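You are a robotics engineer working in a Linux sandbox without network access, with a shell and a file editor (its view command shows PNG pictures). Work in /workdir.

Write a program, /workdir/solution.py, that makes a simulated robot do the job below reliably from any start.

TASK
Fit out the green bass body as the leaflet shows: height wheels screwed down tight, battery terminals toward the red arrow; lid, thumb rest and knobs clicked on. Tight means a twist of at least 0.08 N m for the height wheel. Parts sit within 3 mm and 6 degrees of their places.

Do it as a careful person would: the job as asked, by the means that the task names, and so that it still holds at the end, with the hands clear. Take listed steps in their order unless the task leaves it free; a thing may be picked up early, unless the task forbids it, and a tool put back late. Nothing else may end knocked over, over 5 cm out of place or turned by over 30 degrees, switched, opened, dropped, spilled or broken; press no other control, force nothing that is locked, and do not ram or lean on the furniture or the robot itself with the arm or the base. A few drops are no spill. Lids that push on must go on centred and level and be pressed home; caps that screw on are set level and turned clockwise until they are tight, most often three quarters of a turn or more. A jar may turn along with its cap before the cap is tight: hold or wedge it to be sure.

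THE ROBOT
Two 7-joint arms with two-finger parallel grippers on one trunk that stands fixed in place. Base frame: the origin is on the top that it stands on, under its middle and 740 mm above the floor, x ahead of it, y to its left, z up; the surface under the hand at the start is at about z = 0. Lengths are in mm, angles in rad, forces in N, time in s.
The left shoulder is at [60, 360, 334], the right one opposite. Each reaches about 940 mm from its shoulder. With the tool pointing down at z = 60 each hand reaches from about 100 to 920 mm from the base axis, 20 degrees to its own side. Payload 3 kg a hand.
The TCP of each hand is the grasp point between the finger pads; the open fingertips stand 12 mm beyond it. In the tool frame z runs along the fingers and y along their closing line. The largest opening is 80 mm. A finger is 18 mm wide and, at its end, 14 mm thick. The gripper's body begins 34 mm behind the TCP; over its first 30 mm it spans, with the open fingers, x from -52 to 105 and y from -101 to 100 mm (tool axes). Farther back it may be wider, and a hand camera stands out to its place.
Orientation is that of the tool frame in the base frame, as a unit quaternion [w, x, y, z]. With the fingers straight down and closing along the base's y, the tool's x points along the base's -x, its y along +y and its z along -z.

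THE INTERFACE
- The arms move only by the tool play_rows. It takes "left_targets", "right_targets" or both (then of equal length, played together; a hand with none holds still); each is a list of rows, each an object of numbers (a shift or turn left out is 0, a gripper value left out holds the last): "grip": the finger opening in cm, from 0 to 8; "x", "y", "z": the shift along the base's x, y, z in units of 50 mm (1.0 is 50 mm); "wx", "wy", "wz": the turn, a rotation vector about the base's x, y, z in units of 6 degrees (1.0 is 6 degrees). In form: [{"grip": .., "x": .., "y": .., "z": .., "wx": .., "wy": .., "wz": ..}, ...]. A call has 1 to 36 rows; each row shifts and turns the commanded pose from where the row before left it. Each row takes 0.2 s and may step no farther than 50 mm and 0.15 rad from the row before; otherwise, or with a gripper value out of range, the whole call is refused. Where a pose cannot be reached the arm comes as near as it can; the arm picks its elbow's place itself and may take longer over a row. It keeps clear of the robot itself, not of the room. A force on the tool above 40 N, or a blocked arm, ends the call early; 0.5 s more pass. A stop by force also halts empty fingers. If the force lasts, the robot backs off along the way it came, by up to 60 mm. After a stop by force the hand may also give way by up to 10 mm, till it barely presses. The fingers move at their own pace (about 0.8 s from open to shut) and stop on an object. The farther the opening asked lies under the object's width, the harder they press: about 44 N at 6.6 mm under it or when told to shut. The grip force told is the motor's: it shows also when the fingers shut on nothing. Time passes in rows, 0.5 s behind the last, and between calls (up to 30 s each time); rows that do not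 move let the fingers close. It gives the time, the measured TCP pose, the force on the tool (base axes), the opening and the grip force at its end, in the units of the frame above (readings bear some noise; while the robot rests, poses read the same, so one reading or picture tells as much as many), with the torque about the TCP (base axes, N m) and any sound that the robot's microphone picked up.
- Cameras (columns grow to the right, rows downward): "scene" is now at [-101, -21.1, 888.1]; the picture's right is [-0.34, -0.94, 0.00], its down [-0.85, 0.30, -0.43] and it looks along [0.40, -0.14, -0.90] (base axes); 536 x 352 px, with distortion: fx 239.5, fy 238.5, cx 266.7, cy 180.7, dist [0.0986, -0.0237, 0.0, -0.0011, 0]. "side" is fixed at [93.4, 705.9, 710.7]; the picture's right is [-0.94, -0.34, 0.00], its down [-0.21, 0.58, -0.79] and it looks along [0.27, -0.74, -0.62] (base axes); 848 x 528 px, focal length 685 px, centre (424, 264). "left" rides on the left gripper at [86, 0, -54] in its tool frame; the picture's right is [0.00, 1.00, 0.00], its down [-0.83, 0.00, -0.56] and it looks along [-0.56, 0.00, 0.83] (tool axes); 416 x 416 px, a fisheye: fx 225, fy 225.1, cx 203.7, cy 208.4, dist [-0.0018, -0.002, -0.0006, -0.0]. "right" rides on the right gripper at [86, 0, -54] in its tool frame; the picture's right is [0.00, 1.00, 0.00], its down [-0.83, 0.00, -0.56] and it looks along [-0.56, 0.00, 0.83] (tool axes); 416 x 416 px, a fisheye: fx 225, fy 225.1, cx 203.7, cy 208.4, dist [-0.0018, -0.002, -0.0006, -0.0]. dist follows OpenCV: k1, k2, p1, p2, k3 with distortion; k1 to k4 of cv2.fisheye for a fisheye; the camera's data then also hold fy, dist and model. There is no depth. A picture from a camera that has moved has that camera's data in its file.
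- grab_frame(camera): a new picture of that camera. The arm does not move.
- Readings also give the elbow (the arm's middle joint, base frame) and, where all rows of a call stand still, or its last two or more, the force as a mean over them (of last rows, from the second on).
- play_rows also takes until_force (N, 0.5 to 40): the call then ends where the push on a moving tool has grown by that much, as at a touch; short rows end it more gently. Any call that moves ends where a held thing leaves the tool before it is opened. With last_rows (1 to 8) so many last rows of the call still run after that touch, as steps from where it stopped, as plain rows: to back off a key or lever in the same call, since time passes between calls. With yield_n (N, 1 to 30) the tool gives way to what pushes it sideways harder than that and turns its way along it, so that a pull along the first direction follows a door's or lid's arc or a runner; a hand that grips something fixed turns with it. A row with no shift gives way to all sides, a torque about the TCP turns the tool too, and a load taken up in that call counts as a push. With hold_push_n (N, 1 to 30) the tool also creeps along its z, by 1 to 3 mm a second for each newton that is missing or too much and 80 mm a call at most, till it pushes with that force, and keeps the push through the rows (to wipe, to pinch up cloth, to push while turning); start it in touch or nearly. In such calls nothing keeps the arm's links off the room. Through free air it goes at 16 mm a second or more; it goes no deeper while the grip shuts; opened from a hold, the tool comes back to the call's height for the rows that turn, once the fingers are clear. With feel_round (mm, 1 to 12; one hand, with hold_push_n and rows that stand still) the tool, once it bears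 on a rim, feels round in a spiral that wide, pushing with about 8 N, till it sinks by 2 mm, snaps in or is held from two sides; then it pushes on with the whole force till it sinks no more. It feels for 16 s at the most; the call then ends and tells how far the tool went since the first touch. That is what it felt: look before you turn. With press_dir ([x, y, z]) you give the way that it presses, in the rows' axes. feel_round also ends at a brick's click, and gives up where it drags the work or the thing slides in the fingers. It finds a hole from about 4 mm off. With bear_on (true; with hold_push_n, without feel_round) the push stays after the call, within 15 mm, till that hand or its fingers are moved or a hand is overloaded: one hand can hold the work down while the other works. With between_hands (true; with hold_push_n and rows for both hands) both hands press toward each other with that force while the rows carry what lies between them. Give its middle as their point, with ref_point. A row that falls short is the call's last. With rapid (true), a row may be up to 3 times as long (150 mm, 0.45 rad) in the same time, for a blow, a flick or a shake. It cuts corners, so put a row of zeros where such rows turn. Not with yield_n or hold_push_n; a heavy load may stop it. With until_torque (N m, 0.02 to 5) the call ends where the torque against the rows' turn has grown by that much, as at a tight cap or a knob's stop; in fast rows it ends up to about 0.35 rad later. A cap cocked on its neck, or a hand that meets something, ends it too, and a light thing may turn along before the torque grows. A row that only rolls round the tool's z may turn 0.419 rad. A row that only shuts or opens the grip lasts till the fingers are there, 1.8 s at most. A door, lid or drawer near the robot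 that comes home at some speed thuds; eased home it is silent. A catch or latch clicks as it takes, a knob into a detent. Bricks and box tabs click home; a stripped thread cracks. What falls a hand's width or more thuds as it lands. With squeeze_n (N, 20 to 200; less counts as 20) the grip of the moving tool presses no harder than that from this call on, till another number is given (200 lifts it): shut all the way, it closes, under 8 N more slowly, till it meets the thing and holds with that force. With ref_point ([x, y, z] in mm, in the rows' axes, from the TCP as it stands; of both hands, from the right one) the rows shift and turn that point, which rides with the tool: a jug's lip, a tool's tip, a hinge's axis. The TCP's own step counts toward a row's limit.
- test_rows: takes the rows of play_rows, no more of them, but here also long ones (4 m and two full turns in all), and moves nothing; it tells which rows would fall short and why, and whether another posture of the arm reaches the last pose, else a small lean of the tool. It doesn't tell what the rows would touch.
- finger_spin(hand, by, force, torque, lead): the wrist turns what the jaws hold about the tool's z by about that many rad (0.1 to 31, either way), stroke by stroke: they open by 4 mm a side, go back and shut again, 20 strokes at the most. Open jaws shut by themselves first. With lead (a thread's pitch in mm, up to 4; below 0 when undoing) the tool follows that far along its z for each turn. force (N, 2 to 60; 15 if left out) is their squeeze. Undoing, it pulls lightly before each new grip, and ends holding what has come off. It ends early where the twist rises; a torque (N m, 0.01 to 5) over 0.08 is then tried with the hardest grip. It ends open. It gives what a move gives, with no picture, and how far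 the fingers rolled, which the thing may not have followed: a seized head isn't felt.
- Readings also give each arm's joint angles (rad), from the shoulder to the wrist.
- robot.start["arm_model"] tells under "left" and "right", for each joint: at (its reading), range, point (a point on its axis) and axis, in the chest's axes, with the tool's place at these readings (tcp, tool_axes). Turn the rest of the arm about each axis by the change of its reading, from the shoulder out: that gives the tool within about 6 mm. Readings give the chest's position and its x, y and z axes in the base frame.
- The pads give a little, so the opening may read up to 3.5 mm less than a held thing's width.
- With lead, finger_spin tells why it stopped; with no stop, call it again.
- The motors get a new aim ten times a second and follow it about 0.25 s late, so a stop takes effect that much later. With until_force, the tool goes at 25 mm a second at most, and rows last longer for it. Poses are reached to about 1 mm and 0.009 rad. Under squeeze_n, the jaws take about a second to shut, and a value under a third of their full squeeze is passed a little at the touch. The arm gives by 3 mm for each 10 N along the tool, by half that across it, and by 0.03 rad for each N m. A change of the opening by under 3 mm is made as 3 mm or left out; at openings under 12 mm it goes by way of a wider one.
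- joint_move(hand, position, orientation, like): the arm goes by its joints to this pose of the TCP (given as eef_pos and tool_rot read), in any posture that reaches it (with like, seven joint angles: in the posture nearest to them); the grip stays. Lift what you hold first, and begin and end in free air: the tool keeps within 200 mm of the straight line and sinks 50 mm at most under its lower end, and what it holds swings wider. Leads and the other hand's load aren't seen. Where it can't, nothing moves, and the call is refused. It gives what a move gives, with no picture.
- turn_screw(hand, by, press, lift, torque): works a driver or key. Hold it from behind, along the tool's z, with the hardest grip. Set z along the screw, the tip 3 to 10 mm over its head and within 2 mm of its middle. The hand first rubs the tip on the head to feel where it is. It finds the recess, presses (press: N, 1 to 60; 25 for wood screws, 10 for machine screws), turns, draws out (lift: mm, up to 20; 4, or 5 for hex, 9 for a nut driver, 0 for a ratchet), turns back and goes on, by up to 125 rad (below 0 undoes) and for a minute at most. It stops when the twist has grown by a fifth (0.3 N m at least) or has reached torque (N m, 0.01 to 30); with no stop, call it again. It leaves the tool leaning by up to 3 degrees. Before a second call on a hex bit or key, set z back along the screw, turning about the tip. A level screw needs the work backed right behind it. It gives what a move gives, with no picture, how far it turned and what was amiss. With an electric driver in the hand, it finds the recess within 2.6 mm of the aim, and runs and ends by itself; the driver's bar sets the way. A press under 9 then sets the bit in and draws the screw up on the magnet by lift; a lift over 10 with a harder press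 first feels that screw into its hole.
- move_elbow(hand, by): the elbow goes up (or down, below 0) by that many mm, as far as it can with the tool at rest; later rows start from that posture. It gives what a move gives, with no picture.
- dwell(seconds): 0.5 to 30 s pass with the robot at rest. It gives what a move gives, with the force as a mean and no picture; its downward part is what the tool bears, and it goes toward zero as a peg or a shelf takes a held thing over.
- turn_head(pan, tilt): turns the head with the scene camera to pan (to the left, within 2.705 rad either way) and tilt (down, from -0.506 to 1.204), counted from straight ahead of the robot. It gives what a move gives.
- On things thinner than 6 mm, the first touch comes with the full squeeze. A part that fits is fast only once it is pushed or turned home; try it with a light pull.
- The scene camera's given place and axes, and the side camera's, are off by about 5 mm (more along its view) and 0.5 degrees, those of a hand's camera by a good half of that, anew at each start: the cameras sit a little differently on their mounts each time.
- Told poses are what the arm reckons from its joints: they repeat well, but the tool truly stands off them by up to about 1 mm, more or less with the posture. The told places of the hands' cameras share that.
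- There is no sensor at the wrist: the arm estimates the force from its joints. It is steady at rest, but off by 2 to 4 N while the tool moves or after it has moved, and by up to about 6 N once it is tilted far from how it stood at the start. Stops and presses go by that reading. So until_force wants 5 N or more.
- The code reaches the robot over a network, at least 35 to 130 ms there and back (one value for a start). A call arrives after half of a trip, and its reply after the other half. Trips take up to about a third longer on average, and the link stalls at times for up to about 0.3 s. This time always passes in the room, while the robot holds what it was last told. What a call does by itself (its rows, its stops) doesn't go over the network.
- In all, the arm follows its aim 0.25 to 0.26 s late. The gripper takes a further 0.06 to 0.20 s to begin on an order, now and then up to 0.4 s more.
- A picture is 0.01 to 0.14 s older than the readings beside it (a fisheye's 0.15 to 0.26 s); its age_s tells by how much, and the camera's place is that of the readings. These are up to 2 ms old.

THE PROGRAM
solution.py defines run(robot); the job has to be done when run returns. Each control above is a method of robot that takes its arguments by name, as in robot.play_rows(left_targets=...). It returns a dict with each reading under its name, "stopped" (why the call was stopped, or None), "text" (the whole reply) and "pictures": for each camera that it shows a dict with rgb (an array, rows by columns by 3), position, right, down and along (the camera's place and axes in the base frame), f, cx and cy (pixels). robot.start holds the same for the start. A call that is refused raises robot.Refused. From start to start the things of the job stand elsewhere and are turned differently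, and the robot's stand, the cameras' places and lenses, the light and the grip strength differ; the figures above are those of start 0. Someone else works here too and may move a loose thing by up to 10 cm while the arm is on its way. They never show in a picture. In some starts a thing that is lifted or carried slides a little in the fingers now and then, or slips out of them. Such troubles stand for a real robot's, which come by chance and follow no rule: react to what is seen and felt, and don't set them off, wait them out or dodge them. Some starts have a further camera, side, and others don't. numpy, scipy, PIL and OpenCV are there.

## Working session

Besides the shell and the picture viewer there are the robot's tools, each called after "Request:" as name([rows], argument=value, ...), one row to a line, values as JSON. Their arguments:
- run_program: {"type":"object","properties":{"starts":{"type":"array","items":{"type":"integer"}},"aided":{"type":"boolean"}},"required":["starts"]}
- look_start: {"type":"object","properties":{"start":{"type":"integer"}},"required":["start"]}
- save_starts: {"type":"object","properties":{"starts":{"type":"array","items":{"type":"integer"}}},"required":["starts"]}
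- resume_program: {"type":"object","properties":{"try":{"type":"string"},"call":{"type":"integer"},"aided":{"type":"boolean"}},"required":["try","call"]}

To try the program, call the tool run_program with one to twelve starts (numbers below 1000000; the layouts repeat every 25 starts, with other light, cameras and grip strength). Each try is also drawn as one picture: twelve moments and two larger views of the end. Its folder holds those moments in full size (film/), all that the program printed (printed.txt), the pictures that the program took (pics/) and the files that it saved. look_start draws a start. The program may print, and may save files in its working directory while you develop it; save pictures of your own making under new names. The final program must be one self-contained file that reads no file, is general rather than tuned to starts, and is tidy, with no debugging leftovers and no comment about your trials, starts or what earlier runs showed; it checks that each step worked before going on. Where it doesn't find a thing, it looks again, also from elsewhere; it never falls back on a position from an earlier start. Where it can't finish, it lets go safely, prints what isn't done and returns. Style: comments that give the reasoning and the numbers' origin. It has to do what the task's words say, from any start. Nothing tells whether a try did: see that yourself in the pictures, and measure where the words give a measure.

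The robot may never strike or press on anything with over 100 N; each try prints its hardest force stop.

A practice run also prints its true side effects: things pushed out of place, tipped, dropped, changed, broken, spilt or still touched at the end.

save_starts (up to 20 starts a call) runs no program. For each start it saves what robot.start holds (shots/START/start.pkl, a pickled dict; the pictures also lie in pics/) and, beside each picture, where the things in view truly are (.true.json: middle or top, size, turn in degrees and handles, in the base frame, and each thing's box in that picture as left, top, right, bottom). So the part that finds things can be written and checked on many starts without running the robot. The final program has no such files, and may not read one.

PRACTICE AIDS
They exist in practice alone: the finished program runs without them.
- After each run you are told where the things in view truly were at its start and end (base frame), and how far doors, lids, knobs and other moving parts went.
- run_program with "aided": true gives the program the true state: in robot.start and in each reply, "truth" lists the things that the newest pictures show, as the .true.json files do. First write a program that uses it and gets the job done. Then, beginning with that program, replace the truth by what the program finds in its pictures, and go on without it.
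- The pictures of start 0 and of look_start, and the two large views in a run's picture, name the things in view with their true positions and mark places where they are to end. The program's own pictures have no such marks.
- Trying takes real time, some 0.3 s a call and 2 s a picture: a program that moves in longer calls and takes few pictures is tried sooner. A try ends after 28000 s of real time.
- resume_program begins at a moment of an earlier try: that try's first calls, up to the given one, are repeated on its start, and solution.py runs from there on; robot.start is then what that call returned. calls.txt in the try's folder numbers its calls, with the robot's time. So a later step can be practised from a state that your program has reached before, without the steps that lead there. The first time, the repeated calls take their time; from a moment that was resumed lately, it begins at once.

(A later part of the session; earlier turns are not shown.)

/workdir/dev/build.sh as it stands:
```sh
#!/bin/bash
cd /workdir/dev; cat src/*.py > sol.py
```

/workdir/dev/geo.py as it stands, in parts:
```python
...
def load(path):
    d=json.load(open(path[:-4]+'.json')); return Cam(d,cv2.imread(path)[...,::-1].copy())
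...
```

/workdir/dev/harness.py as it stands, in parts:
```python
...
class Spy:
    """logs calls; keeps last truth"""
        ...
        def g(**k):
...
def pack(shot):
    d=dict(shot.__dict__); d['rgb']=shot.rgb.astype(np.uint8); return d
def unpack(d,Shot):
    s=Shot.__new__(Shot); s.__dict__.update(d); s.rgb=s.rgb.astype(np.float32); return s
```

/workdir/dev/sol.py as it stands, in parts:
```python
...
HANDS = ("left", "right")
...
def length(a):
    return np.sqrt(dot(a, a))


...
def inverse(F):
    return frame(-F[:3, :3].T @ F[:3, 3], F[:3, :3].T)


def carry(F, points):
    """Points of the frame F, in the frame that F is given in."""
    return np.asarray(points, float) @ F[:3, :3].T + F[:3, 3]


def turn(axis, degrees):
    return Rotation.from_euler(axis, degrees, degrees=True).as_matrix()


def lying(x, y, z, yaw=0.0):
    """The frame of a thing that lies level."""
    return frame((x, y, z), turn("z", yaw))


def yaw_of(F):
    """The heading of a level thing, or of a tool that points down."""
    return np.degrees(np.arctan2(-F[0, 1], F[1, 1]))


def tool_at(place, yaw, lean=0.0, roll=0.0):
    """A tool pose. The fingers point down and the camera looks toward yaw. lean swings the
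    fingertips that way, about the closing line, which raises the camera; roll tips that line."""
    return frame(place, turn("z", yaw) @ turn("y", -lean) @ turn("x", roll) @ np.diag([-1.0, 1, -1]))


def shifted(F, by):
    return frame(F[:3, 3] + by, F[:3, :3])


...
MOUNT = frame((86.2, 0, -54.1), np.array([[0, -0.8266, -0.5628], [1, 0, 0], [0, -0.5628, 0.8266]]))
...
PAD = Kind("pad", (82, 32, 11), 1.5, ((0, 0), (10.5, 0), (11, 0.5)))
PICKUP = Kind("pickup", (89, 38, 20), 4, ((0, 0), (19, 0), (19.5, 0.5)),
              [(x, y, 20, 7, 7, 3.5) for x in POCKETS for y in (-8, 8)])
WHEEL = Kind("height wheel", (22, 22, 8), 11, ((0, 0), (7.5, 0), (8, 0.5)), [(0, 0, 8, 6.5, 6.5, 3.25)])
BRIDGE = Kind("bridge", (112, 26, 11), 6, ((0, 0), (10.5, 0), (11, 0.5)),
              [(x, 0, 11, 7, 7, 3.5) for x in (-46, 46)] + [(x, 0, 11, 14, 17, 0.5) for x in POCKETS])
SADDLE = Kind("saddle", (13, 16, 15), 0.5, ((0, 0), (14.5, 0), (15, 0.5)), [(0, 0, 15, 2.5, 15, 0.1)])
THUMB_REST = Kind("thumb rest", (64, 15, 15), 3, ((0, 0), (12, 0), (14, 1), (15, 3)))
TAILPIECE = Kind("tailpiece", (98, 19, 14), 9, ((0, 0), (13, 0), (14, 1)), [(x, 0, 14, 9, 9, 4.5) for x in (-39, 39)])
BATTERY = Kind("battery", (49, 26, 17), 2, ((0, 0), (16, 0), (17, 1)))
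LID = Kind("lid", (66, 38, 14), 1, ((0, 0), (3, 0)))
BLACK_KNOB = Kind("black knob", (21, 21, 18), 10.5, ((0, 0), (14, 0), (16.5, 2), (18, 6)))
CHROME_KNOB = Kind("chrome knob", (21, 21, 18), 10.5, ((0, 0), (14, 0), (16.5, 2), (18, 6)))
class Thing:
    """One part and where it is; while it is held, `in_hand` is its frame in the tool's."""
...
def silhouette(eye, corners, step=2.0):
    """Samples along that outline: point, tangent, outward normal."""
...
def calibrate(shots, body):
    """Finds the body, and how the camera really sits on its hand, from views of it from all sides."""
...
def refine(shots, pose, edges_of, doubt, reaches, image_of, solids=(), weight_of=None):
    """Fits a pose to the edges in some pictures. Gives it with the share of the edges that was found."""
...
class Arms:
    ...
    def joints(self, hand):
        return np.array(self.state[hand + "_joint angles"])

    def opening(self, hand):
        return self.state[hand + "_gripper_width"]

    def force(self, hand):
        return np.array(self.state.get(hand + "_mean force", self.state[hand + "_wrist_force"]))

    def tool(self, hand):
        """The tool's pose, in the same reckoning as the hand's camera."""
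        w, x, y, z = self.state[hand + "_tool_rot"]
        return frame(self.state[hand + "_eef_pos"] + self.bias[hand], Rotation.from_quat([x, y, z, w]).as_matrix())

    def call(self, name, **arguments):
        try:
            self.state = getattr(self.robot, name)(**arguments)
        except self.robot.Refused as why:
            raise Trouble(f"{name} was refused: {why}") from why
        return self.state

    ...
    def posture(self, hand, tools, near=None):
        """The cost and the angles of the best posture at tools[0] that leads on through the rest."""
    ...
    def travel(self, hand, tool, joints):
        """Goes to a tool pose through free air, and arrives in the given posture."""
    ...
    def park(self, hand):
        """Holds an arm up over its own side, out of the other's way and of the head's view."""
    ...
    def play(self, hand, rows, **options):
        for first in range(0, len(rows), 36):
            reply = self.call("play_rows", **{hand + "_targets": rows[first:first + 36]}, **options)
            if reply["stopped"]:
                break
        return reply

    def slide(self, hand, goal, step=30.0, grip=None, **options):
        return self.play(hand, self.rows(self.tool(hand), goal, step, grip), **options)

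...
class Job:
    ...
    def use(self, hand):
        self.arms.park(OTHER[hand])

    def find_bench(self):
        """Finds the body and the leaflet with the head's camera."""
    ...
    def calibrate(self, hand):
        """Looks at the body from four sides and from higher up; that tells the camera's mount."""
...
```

```bash
cd /workdir/dev; cat > showsurvey.py <<'E'
import sys,pickle; sys.path.insert(0,'/workdir/dev')
from sol import *
from harness import *
L=pickle.load(open(f'/workdir/runs/{sys.argv[1]}/log.pkl','rb'))
out=[]
for d,tr in L['survey']:
    s=unpack(d,Shot); out.append(d['rgb'][::-1,::-1,::-1])
    print(s.hand,s.eye,[t['name'][:8] for t in (tr or [])] if isinstance(tr,list) else type(tr))
while len(out)%4: out.append(out[0]*0)
cv2.imwrite('/tmp/a.png',np.vstack([np.hstack(out[i:i+4]) for i in range(0,len(out),4)]))
E
python3 showsurvey.py 007_start1; cut -c1-250 ../runs/007_start1/spy.txt | head -40
```

```text
left [350.44 287.52 242.41] ['pickup p', 'soapbar ', 'pickup p', 'soapbar ', 'bridge b', 'saddle', 'saddle', 'saddle', 'saddle', 'tailpiec', 'nine-vol', 'height w', 'height w', 'battery ', 'wooden t', 'black kn']
left [275.06 414.65 241.71] ['pickup p', 'soapbar ', 'pickup p', 'soapbar ', 'bridge b', 'saddle', 'saddle', 'saddle', 'saddle', 'tailpiec', 'nine-vol', 'height w', 'height w', 'battery ', 'wooden t', 'black kn']
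left [ 62.88  70.15 242.51] ['pickup p', 'soapbar ', 'pickup p', 'soapbar ', 'bridge b', 'saddle', 'saddle', 'saddle', 'saddle', 'tailpiec', 'nine-vol', 'height w', 'height w', 'battery ', 'wooden t', 'black kn']
left [551.59 315.81 242.22] ['pickup p', 'soapbar ', 'pickup p', 'soapbar ', 'bridge b', 'saddle', 'saddle', 'saddle', 'saddle', 'tailpiec', 'nine-vol', 'height w', 'height w', 'battery ', 'wooden t', 'black kn']
left [621.09 315.91 242.02] ['pickup p', 'soapbar ', 'pickup p', 'soapbar ', 'bridge b', 'saddle', 'saddle', 'saddle', 'saddle', 'tailpiec', 'nine-vol', 'height w', 'height w', 'battery ', 'wooden t', 'black kn']
left [567.11 279.75 242.31] ['pickup p', 'soapbar ', 'pickup p', 'soapbar ', 'bridge b', 'saddle', 'saddle', 'saddle', 'saddle', 'tailpiec', 'nine-vol', 'height w', 'height w', 'battery ', 'wooden t', 'black kn']
left [208.95 132.58 242.61] ['pickup p', 'soapbar ', 'pickup p', 'soapbar ', 'bridge b', 'saddle', 'saddle', 'saddle', 'saddle', 'tailpiec', 'nine-vol', 'height w', 'height w', 'battery ', 'wooden t', 'black kn']
right [ 349.23 -498.32  241.86] ['pickup p', 'soapbar ', 'pickup p', 'soapbar ', 'bridge b', 'saddle', 'saddle', 'saddle', 'saddle', 'tailpiec', 'nine-vol', 'height w', 'height w', 'battery ', 'wooden t', 'black kn']
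right [ 506.6  -490.34  242.6 ] ['pickup p', 'soapbar ', 'pickup p', 'soapbar ', 'bridge b', 'saddle', 'saddle', 'saddle', 'saddle', 'tailpiec', 'nine-vol', 'height w', 'height w', 'battery ', 'wooden t', 'black kn']
right [ 132.78 -139.84  242.46] ['pickup p', 'soapbar ', 'pickup p', 'soapbar ', 'bridge b', 'saddle', 'saddle', 'saddle', 'saddle', 'tailpiec', 'nine-vol', 'height w', 'height w', 'battery ', 'wooden t', 'black kn']
right [ 209.04 -568.42  242.06] ['pickup p', 'soapbar ', 'pickup p', 'soapbar ', 'bridge b', 'saddle', 'saddle', 'saddle', 'saddle', 'tailpiec', 'nine-vol', 'height w', 'height w', 'battery ', 'wooden t', 'black kn']
right [ 567.12 -564.03  242.46] ['pickup p', 'soapbar ', 'pickup p', 'soapbar ', 'bridge b', 'saddle', 'saddle', 'saddle', 'saddle', 'tailpiec', 'nine-vol', 'height w', 'height w', 'battery ', 'wooden t', 'black kn']
1 t=1.2 turn_head {'pan': 0.0, 'tilt': 1.1} -> pos [633.4, -126.4, 361.1] F [0.1, -0.1, 0.0] w 80.0 g 0.0 
2 t=1.2 grab_frame {'camera': 'scene'} ->  
3 t=3.8 joint_move {'hand': 'left', 'position': [330.32, 549.28, 340.0], 'orientation': [-0.0, -0.35, 0.94, 0.0], 'like': [-0.61, -0.71, 0.0, 2.7, -0.0, 1.15, 0.11]} -> pos [330.2, 549.4, 340.1] F [-0.8, -1.1, 1.5] w 80.0 g 0.2 dq 0.02 
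4 t=6.2 joint_move {'hand': 'right', 'position': [390.0, -360.0, 340.0], 'orientation': [-0.0, 0.2, 0.98, -0.0], 'like': [-0.0, -0.71, 0.0, 2.7, 0.0, 1.15, 0.4]} -> pos [389.9, -360.4, 340.2] F [2.6, -0.3, 0.5] w 80.0 g 0.2 dq 0.00 
5 t=6.2 grab_frame {'camera': 'scene'} ->  
6 t=9.9 joint_move {'hand': 'left', 'position': [360.42, -42.09, 135.0], 'orientation': [0.0, -0.27, 0.96, 0.0], 'like': [0.79, 0.2, 0.14, 2.39, -0.05, 0.55, 1.52]} -> pos [360.1, -42.2, 134.9] F [-2.9, 1.8, 1.1] w 80.0 g 0.0 dq 0.03 
7 t=9.9 grab_frame {'camera': 'left'} ->  
8 t=13.1 joint_move {'hand': 'left', 'position': [345.69, -104.17, 134.14], 'orientation': [0.0, 0.49, 0.87, 0.0], 'like': [1.02, 0.3, -0.0, 2.24, 0.0, 0.6, -0.0]} -> pos [346.0, -103.9, 134.8] F [-0.4, 2.8, -0.8] w 80.0 g 0.0 dq 0.04 
9 t=13.1 grab_frame {'camera': 'left'} ->  
10 t=16.3 joint_move {'hand': 'left', 'position': [283.76, -89.4, 134.66], 'orientation': [0.0, 0.96, 0.27, 0.0], 'like': [1.05, 0.2, 0.05, 2.39, -0.02, 0.55, -1.47]} -> pos [283.5, -89.7, 134.9] F [-0.7, -0.3, 1.1] w 80.0 g 0.1 dq 0.04 
11 t=16.3 grab_frame {'camera': 'left'} ->  
12 t=19.5 joint_move {'hand': 'left', 'position': [291.46, -32.43, 134.92], 'orientation': [0.0, 0.91, -0.41, 0.0], 'like': [0.91, 0.1, 0.12, 2.55, -0.02, 0.5, -2.93]} -> pos [291.3, -32.0, 135.1] F [-0.8, 0.9, 1.5] w 80.0 g 0.0 dq 0.13 
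13 t=19.5 grab_frame {'camera': 'left'} ->  
14 t=23.8 joint_move {'hand': 'left', 'position': [315.88, -110.24, 229.69], 'orientation': [0.0, 0.76, 0.65, 0.0], 'like': [0.9, 0.09, 0.17, 2.24, -0.02, 0.81, -0.63]} -> pos [315.9, -110.4, 229.5] F [-1.2, -0.2, -0.3] w 80.0 g 0.0 dq 0.01 
15 t=23.8 grab_frame {'camera': 'left'} ->  
16 t=26.9 joint_move {'hand': 'left', 'position': [350.2, 219.39, 164.62], 'orientation': [-0.09, 0.7, 0.7, 0.09], 'like': [0.48, -0.29, 0.05, 2.86, -0.32, 0.73, -0.79]} -> pos [350.3, 220.2, 164.4] F [-1.1, -0.4, 2.1] w 80.0 g 0.0 dq 0.01 
17 t=26.9 grab_frame {'camera': 'left'} ->  
18 t=29.9 joint_move {'hand': 'left', 'position': [310.32, 472.86, 164.39], 'orientation': [-0.11, -0.5, 0.86, -0.07], 'like': [-0.6, -0.41, 0.13, 2.95, 0.26, 0.84, 0.37]} -> pos [309.9, 473.0, 164.5] F [-1.6, -1.1, 0.3] w 80.0 g 0.0 dq 0.01 
19 t=29.9 grab_frame {'camera': 'left'} ->  
20 t=33.7 joint_move {'hand': 'left', 'position': [130.6, 70.0, 164.93], 'orientation': [-0.13, 0.0, 0.99, 0.0], 'like': [1.04, -0.4, 0.24, 2.96, 0.52, 0.73, 0.84]} -> pos [130.7, 69.9, 164.9] F [-0.4, -0.6, 1.5] w 80.0 g 0.0 dq 0.02 
21 t=33.7 grab_frame {'camera': 'left'} ->  
22 t=38.7 joint_move {'hand': 'left', 'position': [504.26, 234.55, 201.01], 'orientation': [0.04, 0.86, 0.5, -0.08], 'like': [0.19, -0.03, 0.05, 2.47, 0.24, 0.77, -2.04]} -> pos [504.4, 234.6, 200.7] F [-1.9, -0.9, -0.3] w 80.0 g 0.1 dq 0.11 
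23 t=38.7 grab_frame {'camera': 'left'} ->  
24 t=40.3 joint_move {'hand': 'left', 'position': [574.28, 234.48, 201.13], 'orientation': [0.04, 0.86, 0.5, -0.08], 'like': [0.13, 0.15, 0.07, 2.23, 0.21, 0.83, -2.04]} -> pos [574.1, 234.9, 200.4] F [-1.3, 1.9, -0.1] w 80.0 g 0.0 dq 0.01 
25 t=40.3 grab_frame {'camera': 'left'} ->  
26 t=42.5 joint_move {'hand': 'left', 'position': [499.69, 280.15, 164.78], 'orientation': [0.0, 0.99, -0.0, 0.13], 'like': [0.21, -0.05, -0.06, 2.73, -0.22, 0.2, -2.78]} -> pos [499.9, 279.8, 165.1] F [-1.3, 0.8, 1.6] w 80.0 g 0.1 dq 0.12 
27 t=42.5 grab_frame {'camera': 'left'} ->  
28 t=47.0 joint_move {'hand': 'left', 'position': [210.3, 200.25, 165.34], 'orientation': [-0.09, -0.7, 0.7, -0.09], 'like': [0.5, -0.25, -0.1, 2.89, -2.63, -0.45, -1.62]} -> pos [210.3, 200.2, 165.7] F [-0.3, -0.1, 0.5] w 80.0 g 0.0 dq 0.04 
29 t=47.0 grab_frame {'camera': 'left'} ->  
30 t=51.7 joint_move {'hand': 'left', 'position': [330.83, 549.02, 339.87], 'orientation': [-0.0, 0.49, 0.87, -0.0], 'like': [-0.61, -0.71, 0.0, 2.7, -0.0, 1.15, -1.65]} -> pos [330.7, 548.7, 340.0] F [-0.1, 2.5, -0.3] w 80.0 g 0.0 dq 0.00 
31 t=53.9 joint_move {'hand': 'right', 'position': [349.19, -93.22, 135.0], 'orientation': [0.0, 0.35, 0.94, 0.0], 'like': [0.86, -0.05, -0.12, 2.75, -0.01, 0.44, 1.47]} -> pos [349.5, -93.4, 135.1] F [2.1, -0.8, -0.3] w 80.0 g 0.0 dq 0.07 
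32 t=53.9 grab_frame {'camera': 'right'} ->  
33 t=57.1 joint_move {'hand': 'right', 'position': [343.71, -30.87, 135.64], 'orientation': [0.0, -0.42, 0.91, 0.0], 'like': [0.86, 0.05, -0.0, 2.61, -0.0, 0.48, 0.0]} -> pos [344.0, -30.8, 135.3] F [0.9, -0.2, 0.0] w 80.0 g 0.0 dq 0.04 
34 t=57.1 grab_frame {'camera': 'right'} ->  
35 t=60.2 joint_move {'hand': 'right', 'position': [280.48, -35.57, 135.44], 'orientation': [0.0, 0.94, -0.35, 0.0], 'like': [0.86, -0.05, 0.12, 2.75, 0.01, 0.44, -1.47]} -> pos [280.4, -35.5, 135.6] F [1.3, 0.1, 0.1] w 80.0 g 0.1 dq 0.01 
36 t=60.2 grab_frame {'camera': 'right'} ->  
37 t=63.4 joint_move {'hand': 'right', 'position': [279.44, -93.02, 135.72], 'orientation': [0.0, 0.94, 0.34, 0.0], 'like': [0.92, -0.17, -0.04, 2.9, -0.02, 0.42, -2.93]} -> pos [279.2, -92.7, 136.2] F [0.8, 0.6, 0.6] w 80.0 g 0.1 dq 0.01 
38 t=63.4 grab_frame {'camera': 'right'} ->  
39 t=67.7 joint_move {'hand': 'right', 'position': [314.89, -19.83, 230.6], 'orientation': [0.0, -0.7, 0.71, 0.0], 'like': [0.94, -0.21, -0.01, 2.6, -0.0, 0.75, -0.63]} -> pos [314.4, -20.1, 230.7] F [-0.2, -0.3, 0.3] w 80.0 g 0.0 dq 0.03 
40 t=67.7 grab_frame {'camera': 'right'} ->  
```

View /tmp/a.png

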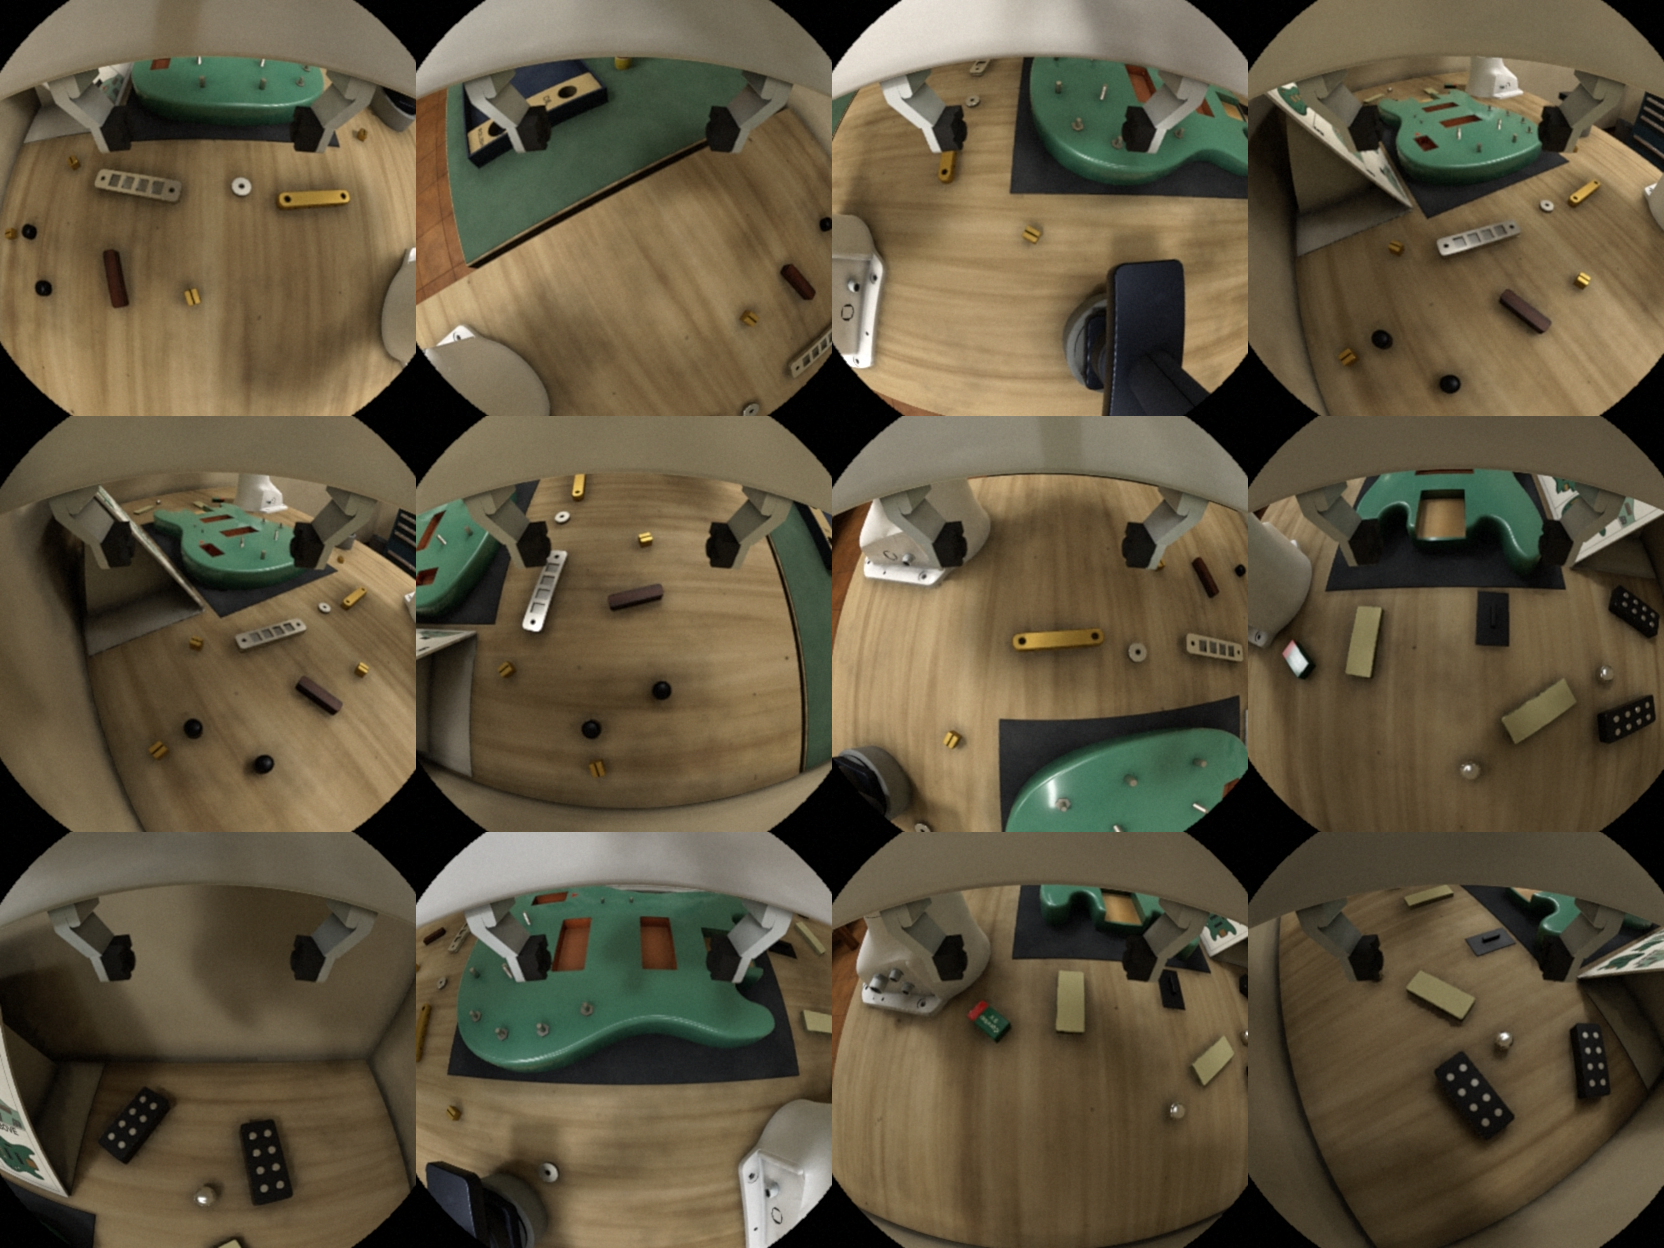

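```bash
cd /workdir/dev; cat >> src/30_fit.py <<'E'


def part_edges(kind, eye):
    return np.concatenate([silhouette(eye, kind.corners, 1.5 if kind.size[0] < 30 else 2.5), kind.marks])


LEVEL = (3, 3, 0.2, 1e-3, 1e-3, 0.15)  # a part that rests on a known surface can only shift and turn


def fit_part(shots, kind, pose, doubt=LEVEL, reaches=(5, 4, 3, 2, 2), solids=()):
    doubt = np.r_[doubt[:5], 1e-3 if kind.round else doubt[5]]
    return refine(shots, pose, lambda eye: part_edges(kind, eye), doubt, reaches, lambda shot: shot.rgb, solids)


def fit_body(shots, body, spot, solids):
    """The body's frame, trued up on the edges round one spot of it."""
    return refine(shots, body, body_edges, (2, 2, 0.3, 1e-3, 1e-3, 0.01), (4, 3, 2, 2), greenness, solids,
                  lambda points: 1 / (1 + (length(points[:, :2] - spot[:2]) / 50) ** 2) ** 2)
E
./build.sh
cat >> harness.py <<'E'
def truth_things(tr,S):
    K={'pickup pad':(S.PAD,90),'soapbar pickup':(S.PICKUP,90),'bridge bar':(S.BRIDGE,90),'saddle':(S.SADDLE,90),'tailpiece':(S.TAILPIECE,90),
       'nine-volt battery':(S.BATTERY,0),'height wheel':(S.WHEEL,0),'battery lid':(S.LID,0),'wooden thumb rest':(S.THUMB_REST,0),'black knurled knob':(S.BLACK_KNOB,0)}
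    out=[]
    for t in tr:
        if t['name'] in K:
            k,o=K[t['name']]; out.append(S.Thing(k,S.lying(t['centre'][0],t['centre'][1],t['foot_top_z'][0],t['yaw']+o)))
    return out
E
cat > phys.py <<'E'
import sys; sys.path.insert(0,'/workdir/dev')
import sol
from sol import *
from harness import *
cv2.setNumThreads(1)
GRIP={PAD:18,PICKUP:22,WHEEL:13.5,BRIDGE:14,SADDLE:20.5,TAILPIECE:14.5,THUMB_REST:15,BATTERY:23.5,LID:17,BLACK_KNOB:15.5,CHROME_KNOB:15.5}
class P:
    def __init__(s,robot):
        s.robot=Spy(robot); s.job=Job(s.robot); s.arms=s.job.arms; s.room=s.job.room; s.log=[]; s.fitted=[]
    def setup(s,hands):
        s.job.find_bench()
        for h in hands:
            s.job.calibrate(h); d=inverse(MOUNT)@s.arms.mount[h]
            print(h,s.job.body[h][:3,3],round(yaw_of(s.job.body[h]),2),d[:3,3])
        s.save()
    def save(s): pickle.dump(dict(log=s.log,body=s.job.body,room=(s.room.body,s.room.leaflet),mount=s.arms.mount,bias=s.arms.bias),open('log.pkl','wb'))
    def load(s,run):
        L=pickle.load(open(f'/workdir/runs/{run}/log.pkl','rb')); s.job.body=L['body']; s.room.body,s.room.leaflet=L['room']; s.room.leaflet_doubt=10; s.arms.mount=L['mount']
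        for h in HANDS: s.arms.look(h)
    def look(s,h,tag,kind=None,pose=None):
        shot=s.arms.look(h); s.log.append([tag,pack(shot),kind and kind.name,pose]); return shot
    def truth(s,kind,near):
        t=min((t for t in s.robot.last_truth if truth_things([t],sol) and truth_things([t],sol)[0].kind is kind),key=lambda t:np.hypot(*(np.array(t['centre'][:2])-near[:2])))
        return t
    def pick(s,h,kind,near,squeeze=None,yaws=None):
        a=s.arms; s.job.use(h)
        th=truth_things([s.truth(kind,np.array(near))],sol)[0] if kind is not CHROME_KNOB else Thing(kind,lying(*near,0))
        best=(np.inf,)
        for dy in (yaws or (range(0,360,30) if kind.round else (0,180))):
            yaw=yaw_of(th.pose)+dy
            tools=[tool_at(th.place+turn('z',yaw)@[dx,0,z],yaw) for dx,z in((50,80),(0,kind.height+24),(0,GRIP[kind]))]
            c,j=a.posture(h,tools,a.joints(h))
            if c<best[0]: best=(c,j,tools,yaw)
        c,j,tools,yaw=best; th.pose=lying(*th.place,yaw); p0=th.pose
        a.travel(h,tools[0],j); s1=s.look(h,'over',kind,p0)
        w=5 if kind is LID else kind.size[1]
        a.slide(h,tools[1],grip=w+16); s2=s.look(h,'pre',kind,p0)
        for shots in([s1],[s2],[s1,s2]):
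            pose,q=fit_part(shots,kind,p0); d=inverse(p0)@pose; print('  fit',kind.name,d[:3,3],round(yaw_of(d),2),round(q,2))
        th.pose=pose; g=tool_at(th.place*[1,1,0]+[0,0,GRIP[kind]],yaw_of(pose))
        a.slide(h,g,step=10); a.slide(h,g)
        r=a.play(h,[dict(grip=0)],**({'squeeze_n':squeeze} if squeeze else {'squeeze_n':200}))
        print('  grip',r[h+'_gripper_width'],r[h+'_grasp_force'],r[h+'_wrist_force'])
        th.in_hand=inverse(a.tool(h))@th.pose; th.in_hand[1,3]=0; a.load[h]=th
        s.held(h,'closed')
        a.slide(h,shifted(g,[0,0,70]),step=15); s.held(h,'lifted')
        return th
    def held(s,h,tag):
        a=s.arms; th=a.load[h]; shot=s.look(h,tag,th.kind,None); shot.screens=[]; p0=shot.tool@th.in_hand; s.log[-1][3]=p0
        pose,q=fit_part([shot],th.kind,p0,(2,2,.2,1e-3,1e-3,.03),(3,2,2)); d=inverse(p0)@pose
        print('  held',tag,d[:3,3],round(yaw_of(d),2),round(q,2),'w',a.opening(h)); return shot
    def hover(s,h,seat,entry,yaws=None,body=True):
        """seat: body-frame pose; entry: underside height to hover at"""
        a=s.arms; th=a.load[h]; B=s.job.body[h]; best=(np.inf,)
        for dy in (yaws or (range(0,360,90) if th.kind.round else (0,180))):
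            S=seat@lying(0,0,0,dy); g=B@S@inverse(th.in_hand); lift=entry-seat[2,3]
            tools=[shifted(g,turn('z',yaw_of(g))@[60,0,0]+[0,0,122-g[2,3]]),shifted(g,[0,0,lift]),g]
            c,j=a.posture(h,tools,a.joints(h))
            if c<best[0]: best=(c,j,tools,S)
        c,j,tools,S=best
        a.travel(h,tools[0],j); shot=s.look(h,'seat',None,B)
        solids=[carry(B@t.pose,t.kind.corners) for t in s.fitted]
        B2,q=fit_body([shot],B,seat[:3,3],solids); print('  body',(inverse(B@S)@B2@S)[:3,3],round(q,2),'tool yaw',round(yaw_of(tools[0])))
        s.B=B2; s.S=S; g=B2@S@inverse(th.in_hand)
        a.slide(h,shifted(g,[0,0,tools[0][2,3]-g[2,3]]),step=30)
        a.slide(h,shifted(g,[0,0,lift]),step=12); a.slide(h,shifted(g,[0,0,lift]))
        s.held(h,'hover'); shot=s.look(h,'hoverb',None,B2)
        B3,q=fit_body([shot],B2,seat[:3,3],solids); print('  body2',(inverse(B2@S)@B3@S)[:3,3],round(q,2))
        s.g=g
        return g
    def under(s,h):
        return (inverse(s.B)@s.arms.tool(h)@s.arms.load[h].in_hand)[:3,3]
    def probe(s,h,to,step=1.0,limit=14):
        a=s.arms; f0=a.force(h); out=[]
        cmd=s.under(h)[2]
        while cmd>to+.01:
            d=min(step,cmd-to); cmd-=d
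            r=a.play(h,[dict(z=-d/50)]); f=a.force(h)-f0
            snd=[l for l in r['text'].split('\n') if 'click' in l or 'sound' in l or 'thud' in l]
            out.append(f"{cmd:.1f}/{s.under(h)[2]:.1f}:{f[0]:.0f},{f[1]:.0f},{f[2]:.0f}{snd or ''}")
            if f[2]>limit or r['stopped']: break
        print('  probe',' '.join(out)); return cmd
    def release(s,h,rise=45,extra=10):
        a=s.arms; th=a.load[h]; w=5 if th.kind is LID else th.kind.size[1]
        r=a.play(h,[dict(grip=(w+extra)/10)]); a.load[h]=None
        a.slide(h,shifted(a.tool(h),[0,0,rise]),step=15)
        a.slide(h,shifted(a.tool(h),turn('z',yaw_of(a.tool(h)))@[55,0,0]),grip=80)
        s.look(h,'after',th.kind,s.B@s.S)
        t=s.truth(th.kind,(s.B@s.S)[:3,3]) if th.kind is not CHROME_KNOB else None
        if t: print('  truth',th.kind.name,carry(inverse(s.B),t['centre']),t['yaw'],t['tilt'],t['foot_top_z'])
        th.pose=s.S; s.fitted.append(th); s.save()
E
cat > ../solution.py <<'E'
import sys; sys.path.insert(0,'/workdir/dev')
from phys import *
def run(robot):
    p=P(robot); a=p.arms; p.load('007_start1')
    for h in HANDS: a.park(h)
    h='right'
    print('PAD'); p.pick(h,PAD,(434,-517),20); p.hover(h,lying(0,51,26),48); p.probe(h,40,2); p.release(h)
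    print('PICKUP'); p.pick(h,PICKUP,(557,-544)); p.hover(h,lying(0,51,37),48); p.probe(h,35.5); p.release(h)
    print('LID'); p.pick(h,LID,(386,-410)); p.hover(h,lying(104.1,104,45,90),50); p.probe(h,36,1,28); p.release(h)
    h='left'
    print('WHEEL'); p.pick(h,WHEEL,(317,180)); p.hover(h,lying(46,121.1,45),70); p.probe(h,45,1,6)
    p.held(h,'onpost'); p.robot.verbose=True
    for k in range(2):
        r=a.call('finger_spin',hand=h,by=31,force=15,torque=.15,lead=1.0); print(p.under(h),p.truth(WHEEL,a.tool(h)[:3,3]))
        p.look(h,'spun')
    p.robot.verbose=False
    p.release(h)
    print('THUMB'); p.pick(h,THUMB_REST,(455,289)); p.hover(h,lying(78,-1,45,90),56); p.probe(h,38,1,28); p.release(h)
    print('KNOB'); p.pick(h,BLACK_KNOB,(560,315)); p.hover(h,lying(-98.2,157.1,47),61); p.probe(h,40,1,28); p.release(h)
    print('BRIDGE'); p.pick(h,BRIDGE,(441,179)); p.hover(h,lying(0,121.1,53),70); p.probe(h,50,1,8); p.release(h)
E
```

```text
(no output)
```

Request:
run_program(starts=[1], aided=true)

```text
start 1: the program ran to its end; ended at 396 s after 278 calls; force stops 0; side effects: none; picture: runs/008_start1/film.png
truly, at the start (base frame, mm): pickup pad middle [239.0, -439.0, 6.0], turned -4.0 degrees; soapbar pickup middle [598.0, -404.0, 10.0], turned -120.0 degrees; pickup pad middle [434.0, -517.0, 6.0], turned -62.0 degrees; soapbar pickup middle [557.0, -544.0, 10.0], turned 97.0 degrees; bridge bar middle [441.0, 179.0, 6.0], turned 79.0 degrees; saddle middle [644.0, 250.0, 8.0], turned -163.0 degrees; saddle middle [544.0, 142.0, 8.0], turned 128.0 degrees; saddle middle [113.0, 83.0, 8.0], turned -119.0 degrees; saddle middle [369.0, 303.0, 8.0], turned 109.0 degrees; tailpiece middle [226.0, 195.0, 7.0], turned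 -86.0 degrees; nine-volt battery middle [143.0, -466.0, 9.0], turned 141.0 degrees; height wheel middle [63.0, -55.0, 4.0], turned 109.0 degrees; height wheel middle [317.0, 180.0, 4.0], turned 73.0 degrees; battery lid middle [386.0, -410.0, 7.0], turned 86.0 degrees; wooden thumb rest middle [455.0, 289.0, 8.0], turned -75.0 degrees; black knurled knob middle [560.0, 315.0, 9.0], turned 101.0 degrees
truly, at the end (base frame, mm): pickup pad middle [239.0, -439.0, 6.0], turned -4.0 degrees; soapbar pickup middle [598.0, -404.0, 10.0], turned -120.0 degrees; pickup pad middle [325.0, -73.0, 32.0], turned -90.0 degrees; soapbar pickup middle [325.0, -72.0, 47.0], turned 90.0 degrees; bridge bar middle [325.0, -3.0, 56.0], turned 90.0 degrees; saddle middle [644.0, 250.0, 8.0], turned -163.0 degrees; saddle middle [544.0, 142.0, 8.0], turned 128.0 degrees; saddle middle [113.0, 83.0, 8.0], turned -119.0 degrees; saddle middle [369.0, 303.0, 8.0], turned 109.0 degrees; tailpiece middle [226.0, 195.0, 7.0], turned -86.0 degrees; nine-volt battery middle [143.0, -466.0, 9.0], turned 141.0 degrees; height wheel middle [63.0, -55.0, 4.0], turned 109.0 degrees; height wheel middle [371.0, -3.0, 49.0], turned 64.0 degrees; battery lid middle [429.0, -19.0, 51.0], turned -90.0 degrees; wooden thumb rest middle [403.0, -124.0, 54.0], turned -90.0 degrees; black knurled knob middle [227.0, 33.0, 56.0], turned 32.0 degrees
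UMB
  fit thumb rest [-0.24 -0.44  0.1 ] 0.01 0.53
  fit thumb rest [ 0.52 -0.48  0.15] -0.11 0.5
  fit thumb rest [ 0.33 -0.45  0.38] -0.04 0.56
  grip 14.4 32.0 [-0.9, -0.6, -0.2]
  held closed [-0.42  0.09  0.03] -0.05 0.37 w 14.4
  held lifted [-0.25 -0.03 -0.02] 0.11 0.42 w 14.4
  body [-1.01  0.15  0.06] 0.65 tool yaw -90
  held hover [-0.55  0.17  0.02] -0.05 0.31 w 14.4
  body2 [ 0.88 -0.06  0.02] 0.34
  probe 55.1/54.8:1,0,-1 54.1/53.7:1,-1,-1 53.1/52.6:2,0,-1 52.1/51.5:2,0,-0 51.1/51.7:2,0,-0 50.1/51.0:1,0,1 49.1/48.8:0,1,0 48.1/48.8:-0,1,0 47.1/47.4:0,-0,1 46.1/46.5:0,-1,0 45.1/46.3:0,-2,2 44.1/46.2:-1,-3,4 43.1/46.1:-1,-0,7 42.1/46.1:-2,-1,9 41.1/46.1:-3,-1,11 40.1/46.0:-3,0,13 39.1/46.0:-4,1,16 38.1/45.9:-5,2,18 38.0/45.9:-4,2,18
  truth thumb rest [78.03 -0.73 53.96] -90.0 0 [46.0, 61.0]
KNOB
  fit black knob [ 0.5   0.28 -0.1 ] 0.0 0.26
  fit black knob [ 1.28 -0.63 -0.3 ] -0.0 0.47
  fit black knob [ 0.57 -0.61 -0.49] -0.0 0.45
  grip 19.4 31.8 [0.8, -0.1, 2.3]
  held closed [-0.38 -0.18 -0.  ] 0.0 0.33 w 19.4
  held lifted [ 0.06  0.41 -0.1 ] 0.0 0.33 w 19.4
  body [ 0.68 -0.86 -0.07] 0.25 tool yaw -91
  held hover [ 1.34 -0.01 -0.25] 0.0 0.64 w 19.4
  body2 [-0.06 -0.14  0.09] 0.28
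  probe 60.3/60.5:1,0,1 59.3/58.7:1,-0,1 58.3/57.4:-0,0,2 57.3/56.4:-0,0,2 56.3/55.7:0,0,1 55.3/55.6:1,-0,2 54.3/54.6:-1,-2,2 53.3/53.3:-0,-1,2 52.3/52.4:-0,0,2 51.3/51.0:-1,1,3 50.3/50.0:-0,1,1 49.3/49.0:-0,0,1 48.3/49.0:-0,0,1 47.3/47.7:-0,-0,2 46.3/47.0:-1,0,5 45.3/47.0:1,0,4 44.3/46.8:-2,1,14 43.3/45.8:-2,0,11 42.3/45.8:-3,-2,12 41.3/45.8:-3,-2,14 40.3/45.7:-4,-0,18 40.0/45.7:-4,-0,18
  truth black knob [-97.68 157.16  56.03] 32.0 0 [47.0, 65.0]
BRIDGE
  fit bridge [ 0.48  0.07 -0.04] 0.05 0.78
  fit bridge [ 0.92 -0.33  0.25] 0.03 0.77
  fit bridge [ 0.5  -0.15  0.5 ] 0.1 0.72
  grip 25.8 32.0 [-0.6, 0.3, 0.4]
  held closed [ 0.44 -0.25  0.14] -0.22 0.77 w 25.8
  held lifted [ 0.41 -0.2   0.15] -0.26 0.73 w 25.8
  body [-0.56  0.59  0.03] 0.37 tool yaw 0
  held hover [ 0.46 -0.21  0.12] -0.23 0.75 w 25.8
  body2 [-0.04 -0.24  0.07] 0.21
  probe 69.2/69.1:1,0,-2 68.2/68.4:0,1,-2 67.2/67.0:0,0,-1 66.2/66.5:1,0,-1 65.2/64.7:1,-0,-1 64.2/64.3:1,-1,-1 63.2/63.2:2,0,-2 62.2/62.3:2,-1,-2 61.2/60.9:0,1,-2 60.2/60.4:0,0,-3 59.2/59.3:0,1,-3 58.2/58.4:0,1,-2 57.2/57.6:0,1,-2 56.2/55.7:1,0,-2 55.2/55.5:1,0,-2 54.2/54.2:2,-1,-2 53.2/53.6:1,-1,-0 52.2/53.5:1,-0,3 51.2/53.3:0,0,6 50.2/53.3:0,-0,6 50.0/52.1:-0,1,7
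  truth bridge [  0.18 120.33  55.94] 90.0 5 [45.0, 66.0]
```

```bash
cd /workdir; head -48 runs/008_start1/printed.txt | cut -c1-900; grep -i -n "click\|thud\|sound\|heard" runs/008_start1/spy.txt | cut -c1-400; sed -n '40,52p' runs/008_start1/spy.txt | cut -c1-400
```

```text
PAD
  fit pad [ 1.45  0.56 -0.26] 0.28 0.85
  fit pad [1.72 0.69 0.03] 0.21 0.61
  fit pad [ 1.48  0.62 -0.06] 0.21 0.75
  grip 26.8 18.2 [0.8, -0.2, 0.8]
  held closed [ 0.16 -0.32  0.03] -0.45 0.26 w 26.8
  held lifted [ 0.75  0.14 -0.03] -0.28 0.26 w 26.6
  body [-0.2  -0.33 -0.  ] 0.85 tool yaw 0
  held hover [ 0.73  0.2  -0.12] 0.27 0.59 w 26.6
  body2 [0.07 0.38 0.25] 0.6
  probe 47.1/46.9:-0,-2,-1 45.1/45.1:1,-1,-1 43.1/43.3:1,-0,-1 41.1/41.1:1,1,-1 40.0/40.1:1,-1,-2
  truth pad [ 0.13 50.25 32.04] -90.0 0 [26.0, 37.0]
PICKUP
  fit pickup [0.94 0.99 0.23] 0.02 0.79
  fit pickup [ 1.59  1.21 -0.02] -0.05 0.75
  fit pickup [0.97 1.06 0.41] 0.01 0.75
  grip 37.6 31.9 [0.4, -1.4, -0.7]
  held closed [ 0.63 -0.17 -0.1 ] -0.3 0.75 w 37.6
  held lifted [ 0.65 -0.13 -0.15] -0.23 0.77 w 37.6
  body [ 0.97 -0.27  0.37] 0.83 tool yaw 0
  held hover [ 0.48 -0.15 -0.03] -0.25 0.77 w 37.6
  body2 [-1.18  0.39  0.01] 0.44
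  probe 46.5/47.1:-0,-0,0 45.5/46.3:0,-1,1 44.5/45.3:0,-2,1 43.5/44.2:-1,-2,2 42.5/43.2:0,-1,0 41.5/42.0:1,-1,0 40.5/41.0:-2,-1,1 39.5/40.4:-1,-1,2 38.5/39.4:-0,-1,1 37.5/38.2:1,-1,2 36.5/37.8:-1,-1,4 35.5/37.4:-0,-1,6
  truth pickup [-2.04 50.2  46.68] 90.0 0 [37.0, 57.0]
LID
  fit lid [-0.85  1.04 -0.11] 0.17 0.9
  fit lid [ 0.4   1.   -0.07] 0.24 0.84
  fit lid [-0.83  1.01  0.13] 0.2 0.8
  grip 5.1 32.1 [1.8, 0.4, 1.8]
  held closed [ 0.28 -0.02 -0.05] -0.24 0.42 w 5.1
  held lifted [ 1.71 -0.01 -0.1 ] -0.13 0.76 w 5.1
  body [-0.43  0.05  0.4 ] 0.77 tool yaw 90
  held hover [ 0.6   0.   -0.16] -0.1 0.41 w 5.1
  body2 [0.44 0.41 0.04] 0.29
  probe 49.3/48.8:-1,0,0 48.3/47.9:-1,1,1 47.3/46.7:-1,0,-0 46.3/45.7:1,-1,0 45.3/44.6:-0,0,0 44.3/44.2:-1,-0,3 43.3/44.2:-2,-0,4 42.3/44.1:-2,-1,6 41.3/44.1:-3,-2,9 40.3/44.1:-4,-3,11 39.3/44.0:-4,-1,13 38.3/43.2:-6,-3,16 37.3/43.2:-5,-3,17 36.3/43.2:-6,-4,20 36.0/43.2:-6,-4,19
  truth lid [103.04 103.23  50.63] -90.0 0 [44.0, 58.0]
WHEEL
  fit height wheel [-0.35 -0.28  0.01] -0.0 0.64
  fit height wheel [ 0.64 -0.42  0.18] 0.0 0.46
  fit height wheel [-0.26 -0.35  0.66] -0.0 0.57
  grip 21.7 32.1 [0.0, -1.6, -1.1]
  held closed [ 0.9  -0.28  0.12] 0.0 0.48 w 21.7
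  held lifted [-0.62 -0.3   0.05] -0.0 0.7 w 21.7
  body [-0.69 -0.16 -0.08] 0.56 tool yaw -90
  held hover [-0.62 -0.22  0.06] 0.0 0.59 w 21.7
  body2 [ 0.84 -0.51  0.1 ] 0.46
  probe 68.5/68.2:-0,0,0 67.5/67.3:-2,-1,1 66.5/66.3:-1,-1,0 65.5/65.2:-1,-2,1 64.5/64.1:-1,-2,1 63.5/63.1:-0,-1,2 62.5/62.6:1,-1,1 61.5/61.2:-1,-1,2 60.5/60.0:-1,-1,1 59.5/59.0:-1,1,1 58.5/58.4:0,-0,1 57.5/57.5:0,0,1 56.5/56.2:-1,-1,2 55.5/55.1:-1,-0,1 54.5/54.1:-1,-0,2 53.5/53.0:0,-0,2 52.5/52.3:-0,-1,2 51.5/50.7:-2,-1,-0 50.5/50.6:-4,0,2 49.5/50.6:-5,1,5 48.5/50.6:-6,2,7
  held onpost [-0.61 -0.03 -0.04] -0.0 0.48 w 21.7
94:94 t=95.3 play_rows {'right_targets': '1 rows {"z": -0.02}'} -> pos [429.2, -19.5, 60.9] F [-4.4, -3.9, 15.5] w 5.1 g 32.1 right joints allow a turn about the tool's z of: [3.665, -3.491] | heard: snap
227:227 t=348.0 play_rows {'left_targets': '1 rows {"z": -0.02}'} -> pos [226.3, 32.5, 62.4] F [-3.3, -0.1, 10.1] w 19.4 g 31.9 left joints allow a turn about the tool's z of: [4.014, -3.316] | heard: snap
40 t=43.0 play_rows {'right_targets': '5 rows {"x": -0.001, "y": 0.004, "z": 0.279, "wx": -0.012, "wy": 0.007, "wz": 0.012}'} -> pos [556.4, -543.4, 92.5] F [1.2, 0.0, -2.7] w 37.6 g 31.9 right joints allow a turn about the tool's z of: [3.316, -3.84]
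41 t=43.0 grab_frame {'camera': 'right'} ->  
42 t=45.3 joint_move {'hand': 'right', 'position': [393.48, -298.68, 130.6], 'orientation': [0.0, -0.01, 1.0, 0.0], 'like': [0.18, -0.17, 0.0, 2.92, 0.0, 0.4, 0.16]} -> pos [392.9, -298.4, 130.4] F [3.0, -1.7, -1.8] w 37.6 g 32.0 dq 0.02 
43 t=46.9 joint_move {'hand': 'right', 'position': [385.35, -73.24, 122.6], 'orientation': [0.0, 0.0, 1.0, 0.0], 'like': [0.66, 0.08, 0.06, 2.62, -0.01, 0.43, 0.73]} -> pos [384.7, -72.8, 122.0] F [3.1, -2.2, -2.3] w 37.6 g 31.8 dq 0.01 
44 t=46.9 grab_frame {'camera': 'right'} ->  
45 t=48.3 play_rows {'right_targets': '2 rows {"x": -0.594, "y": -0.001, "z": -0.004, "wx": -0.0, "wy": -0.001, "wz": -0.011}'} -> pos [325.5, -74.0, 122.2] F [2.7, -1.9, -0.8] w 37.6 g 32.1 right joints allow a turn about the tool's z of: [1.222, -4.363]
46 t=50.0 play_rows {'right_targets': '5 rows {"x": -0.001, "y": 0.004, "z": -0.211, "wx": -0.0, "wy": -0.001, "wz": -0.004}'} -> pos [326.2, -72.7, 69.6] F [2.1, -1.0, -0.6] w 37.6 g 32.0 right joints allow a turn about the tool's z of: [2.094, -5.236]
47 t=50.8 play_rows {'right_targets': '1 rows {"x": -0.018, "y": -0.005, "z": -0.002, "wx": -0.02, "wy": -0.003, "wz": 0.055}'} -> pos [325.0, -72.7, 68.9] F [0.5, 0.6, -2.0] w 37.6 g 32.4 right joints allow a turn about the tool's z of: [2.094, -5.236]
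48 t=50.8 grab_frame {'camera': 'right'} ->  
49 t=50.8 grab_frame {'camera': 'right'} ->  
50 t=52.4 play_rows {'right_targets': '1 rows {"z": -0.02}'} -> pos [325.1, -72.6, 68.5] F [0.4, 0.5, -1.5] w 37.6 g 31.9 right joints allow a turn about the tool's z of: [2.094, -5.236]
51 t=53.2 play_rows {'right_targets': '1 rows {"z": -0.02}'} -> pos [325.0, -72.6, 67.7] F [0.8, -0.1, -0.9] w 37.6 g 32.3 right joints allow a turn about the tool's z of: [2.094, -5.236]
52 t=54.0 play_rows {'right_targets': '1 rows {"z": -0.02}'} -> pos [325.0, -72.7, 66.7] F [0.9, -1.6, -0.7] w 37.6 g 31.6 right joints allow a turn about the tool's z of: [2.094, -5.236]
```

View /workdir/runs/008_start1/film.png

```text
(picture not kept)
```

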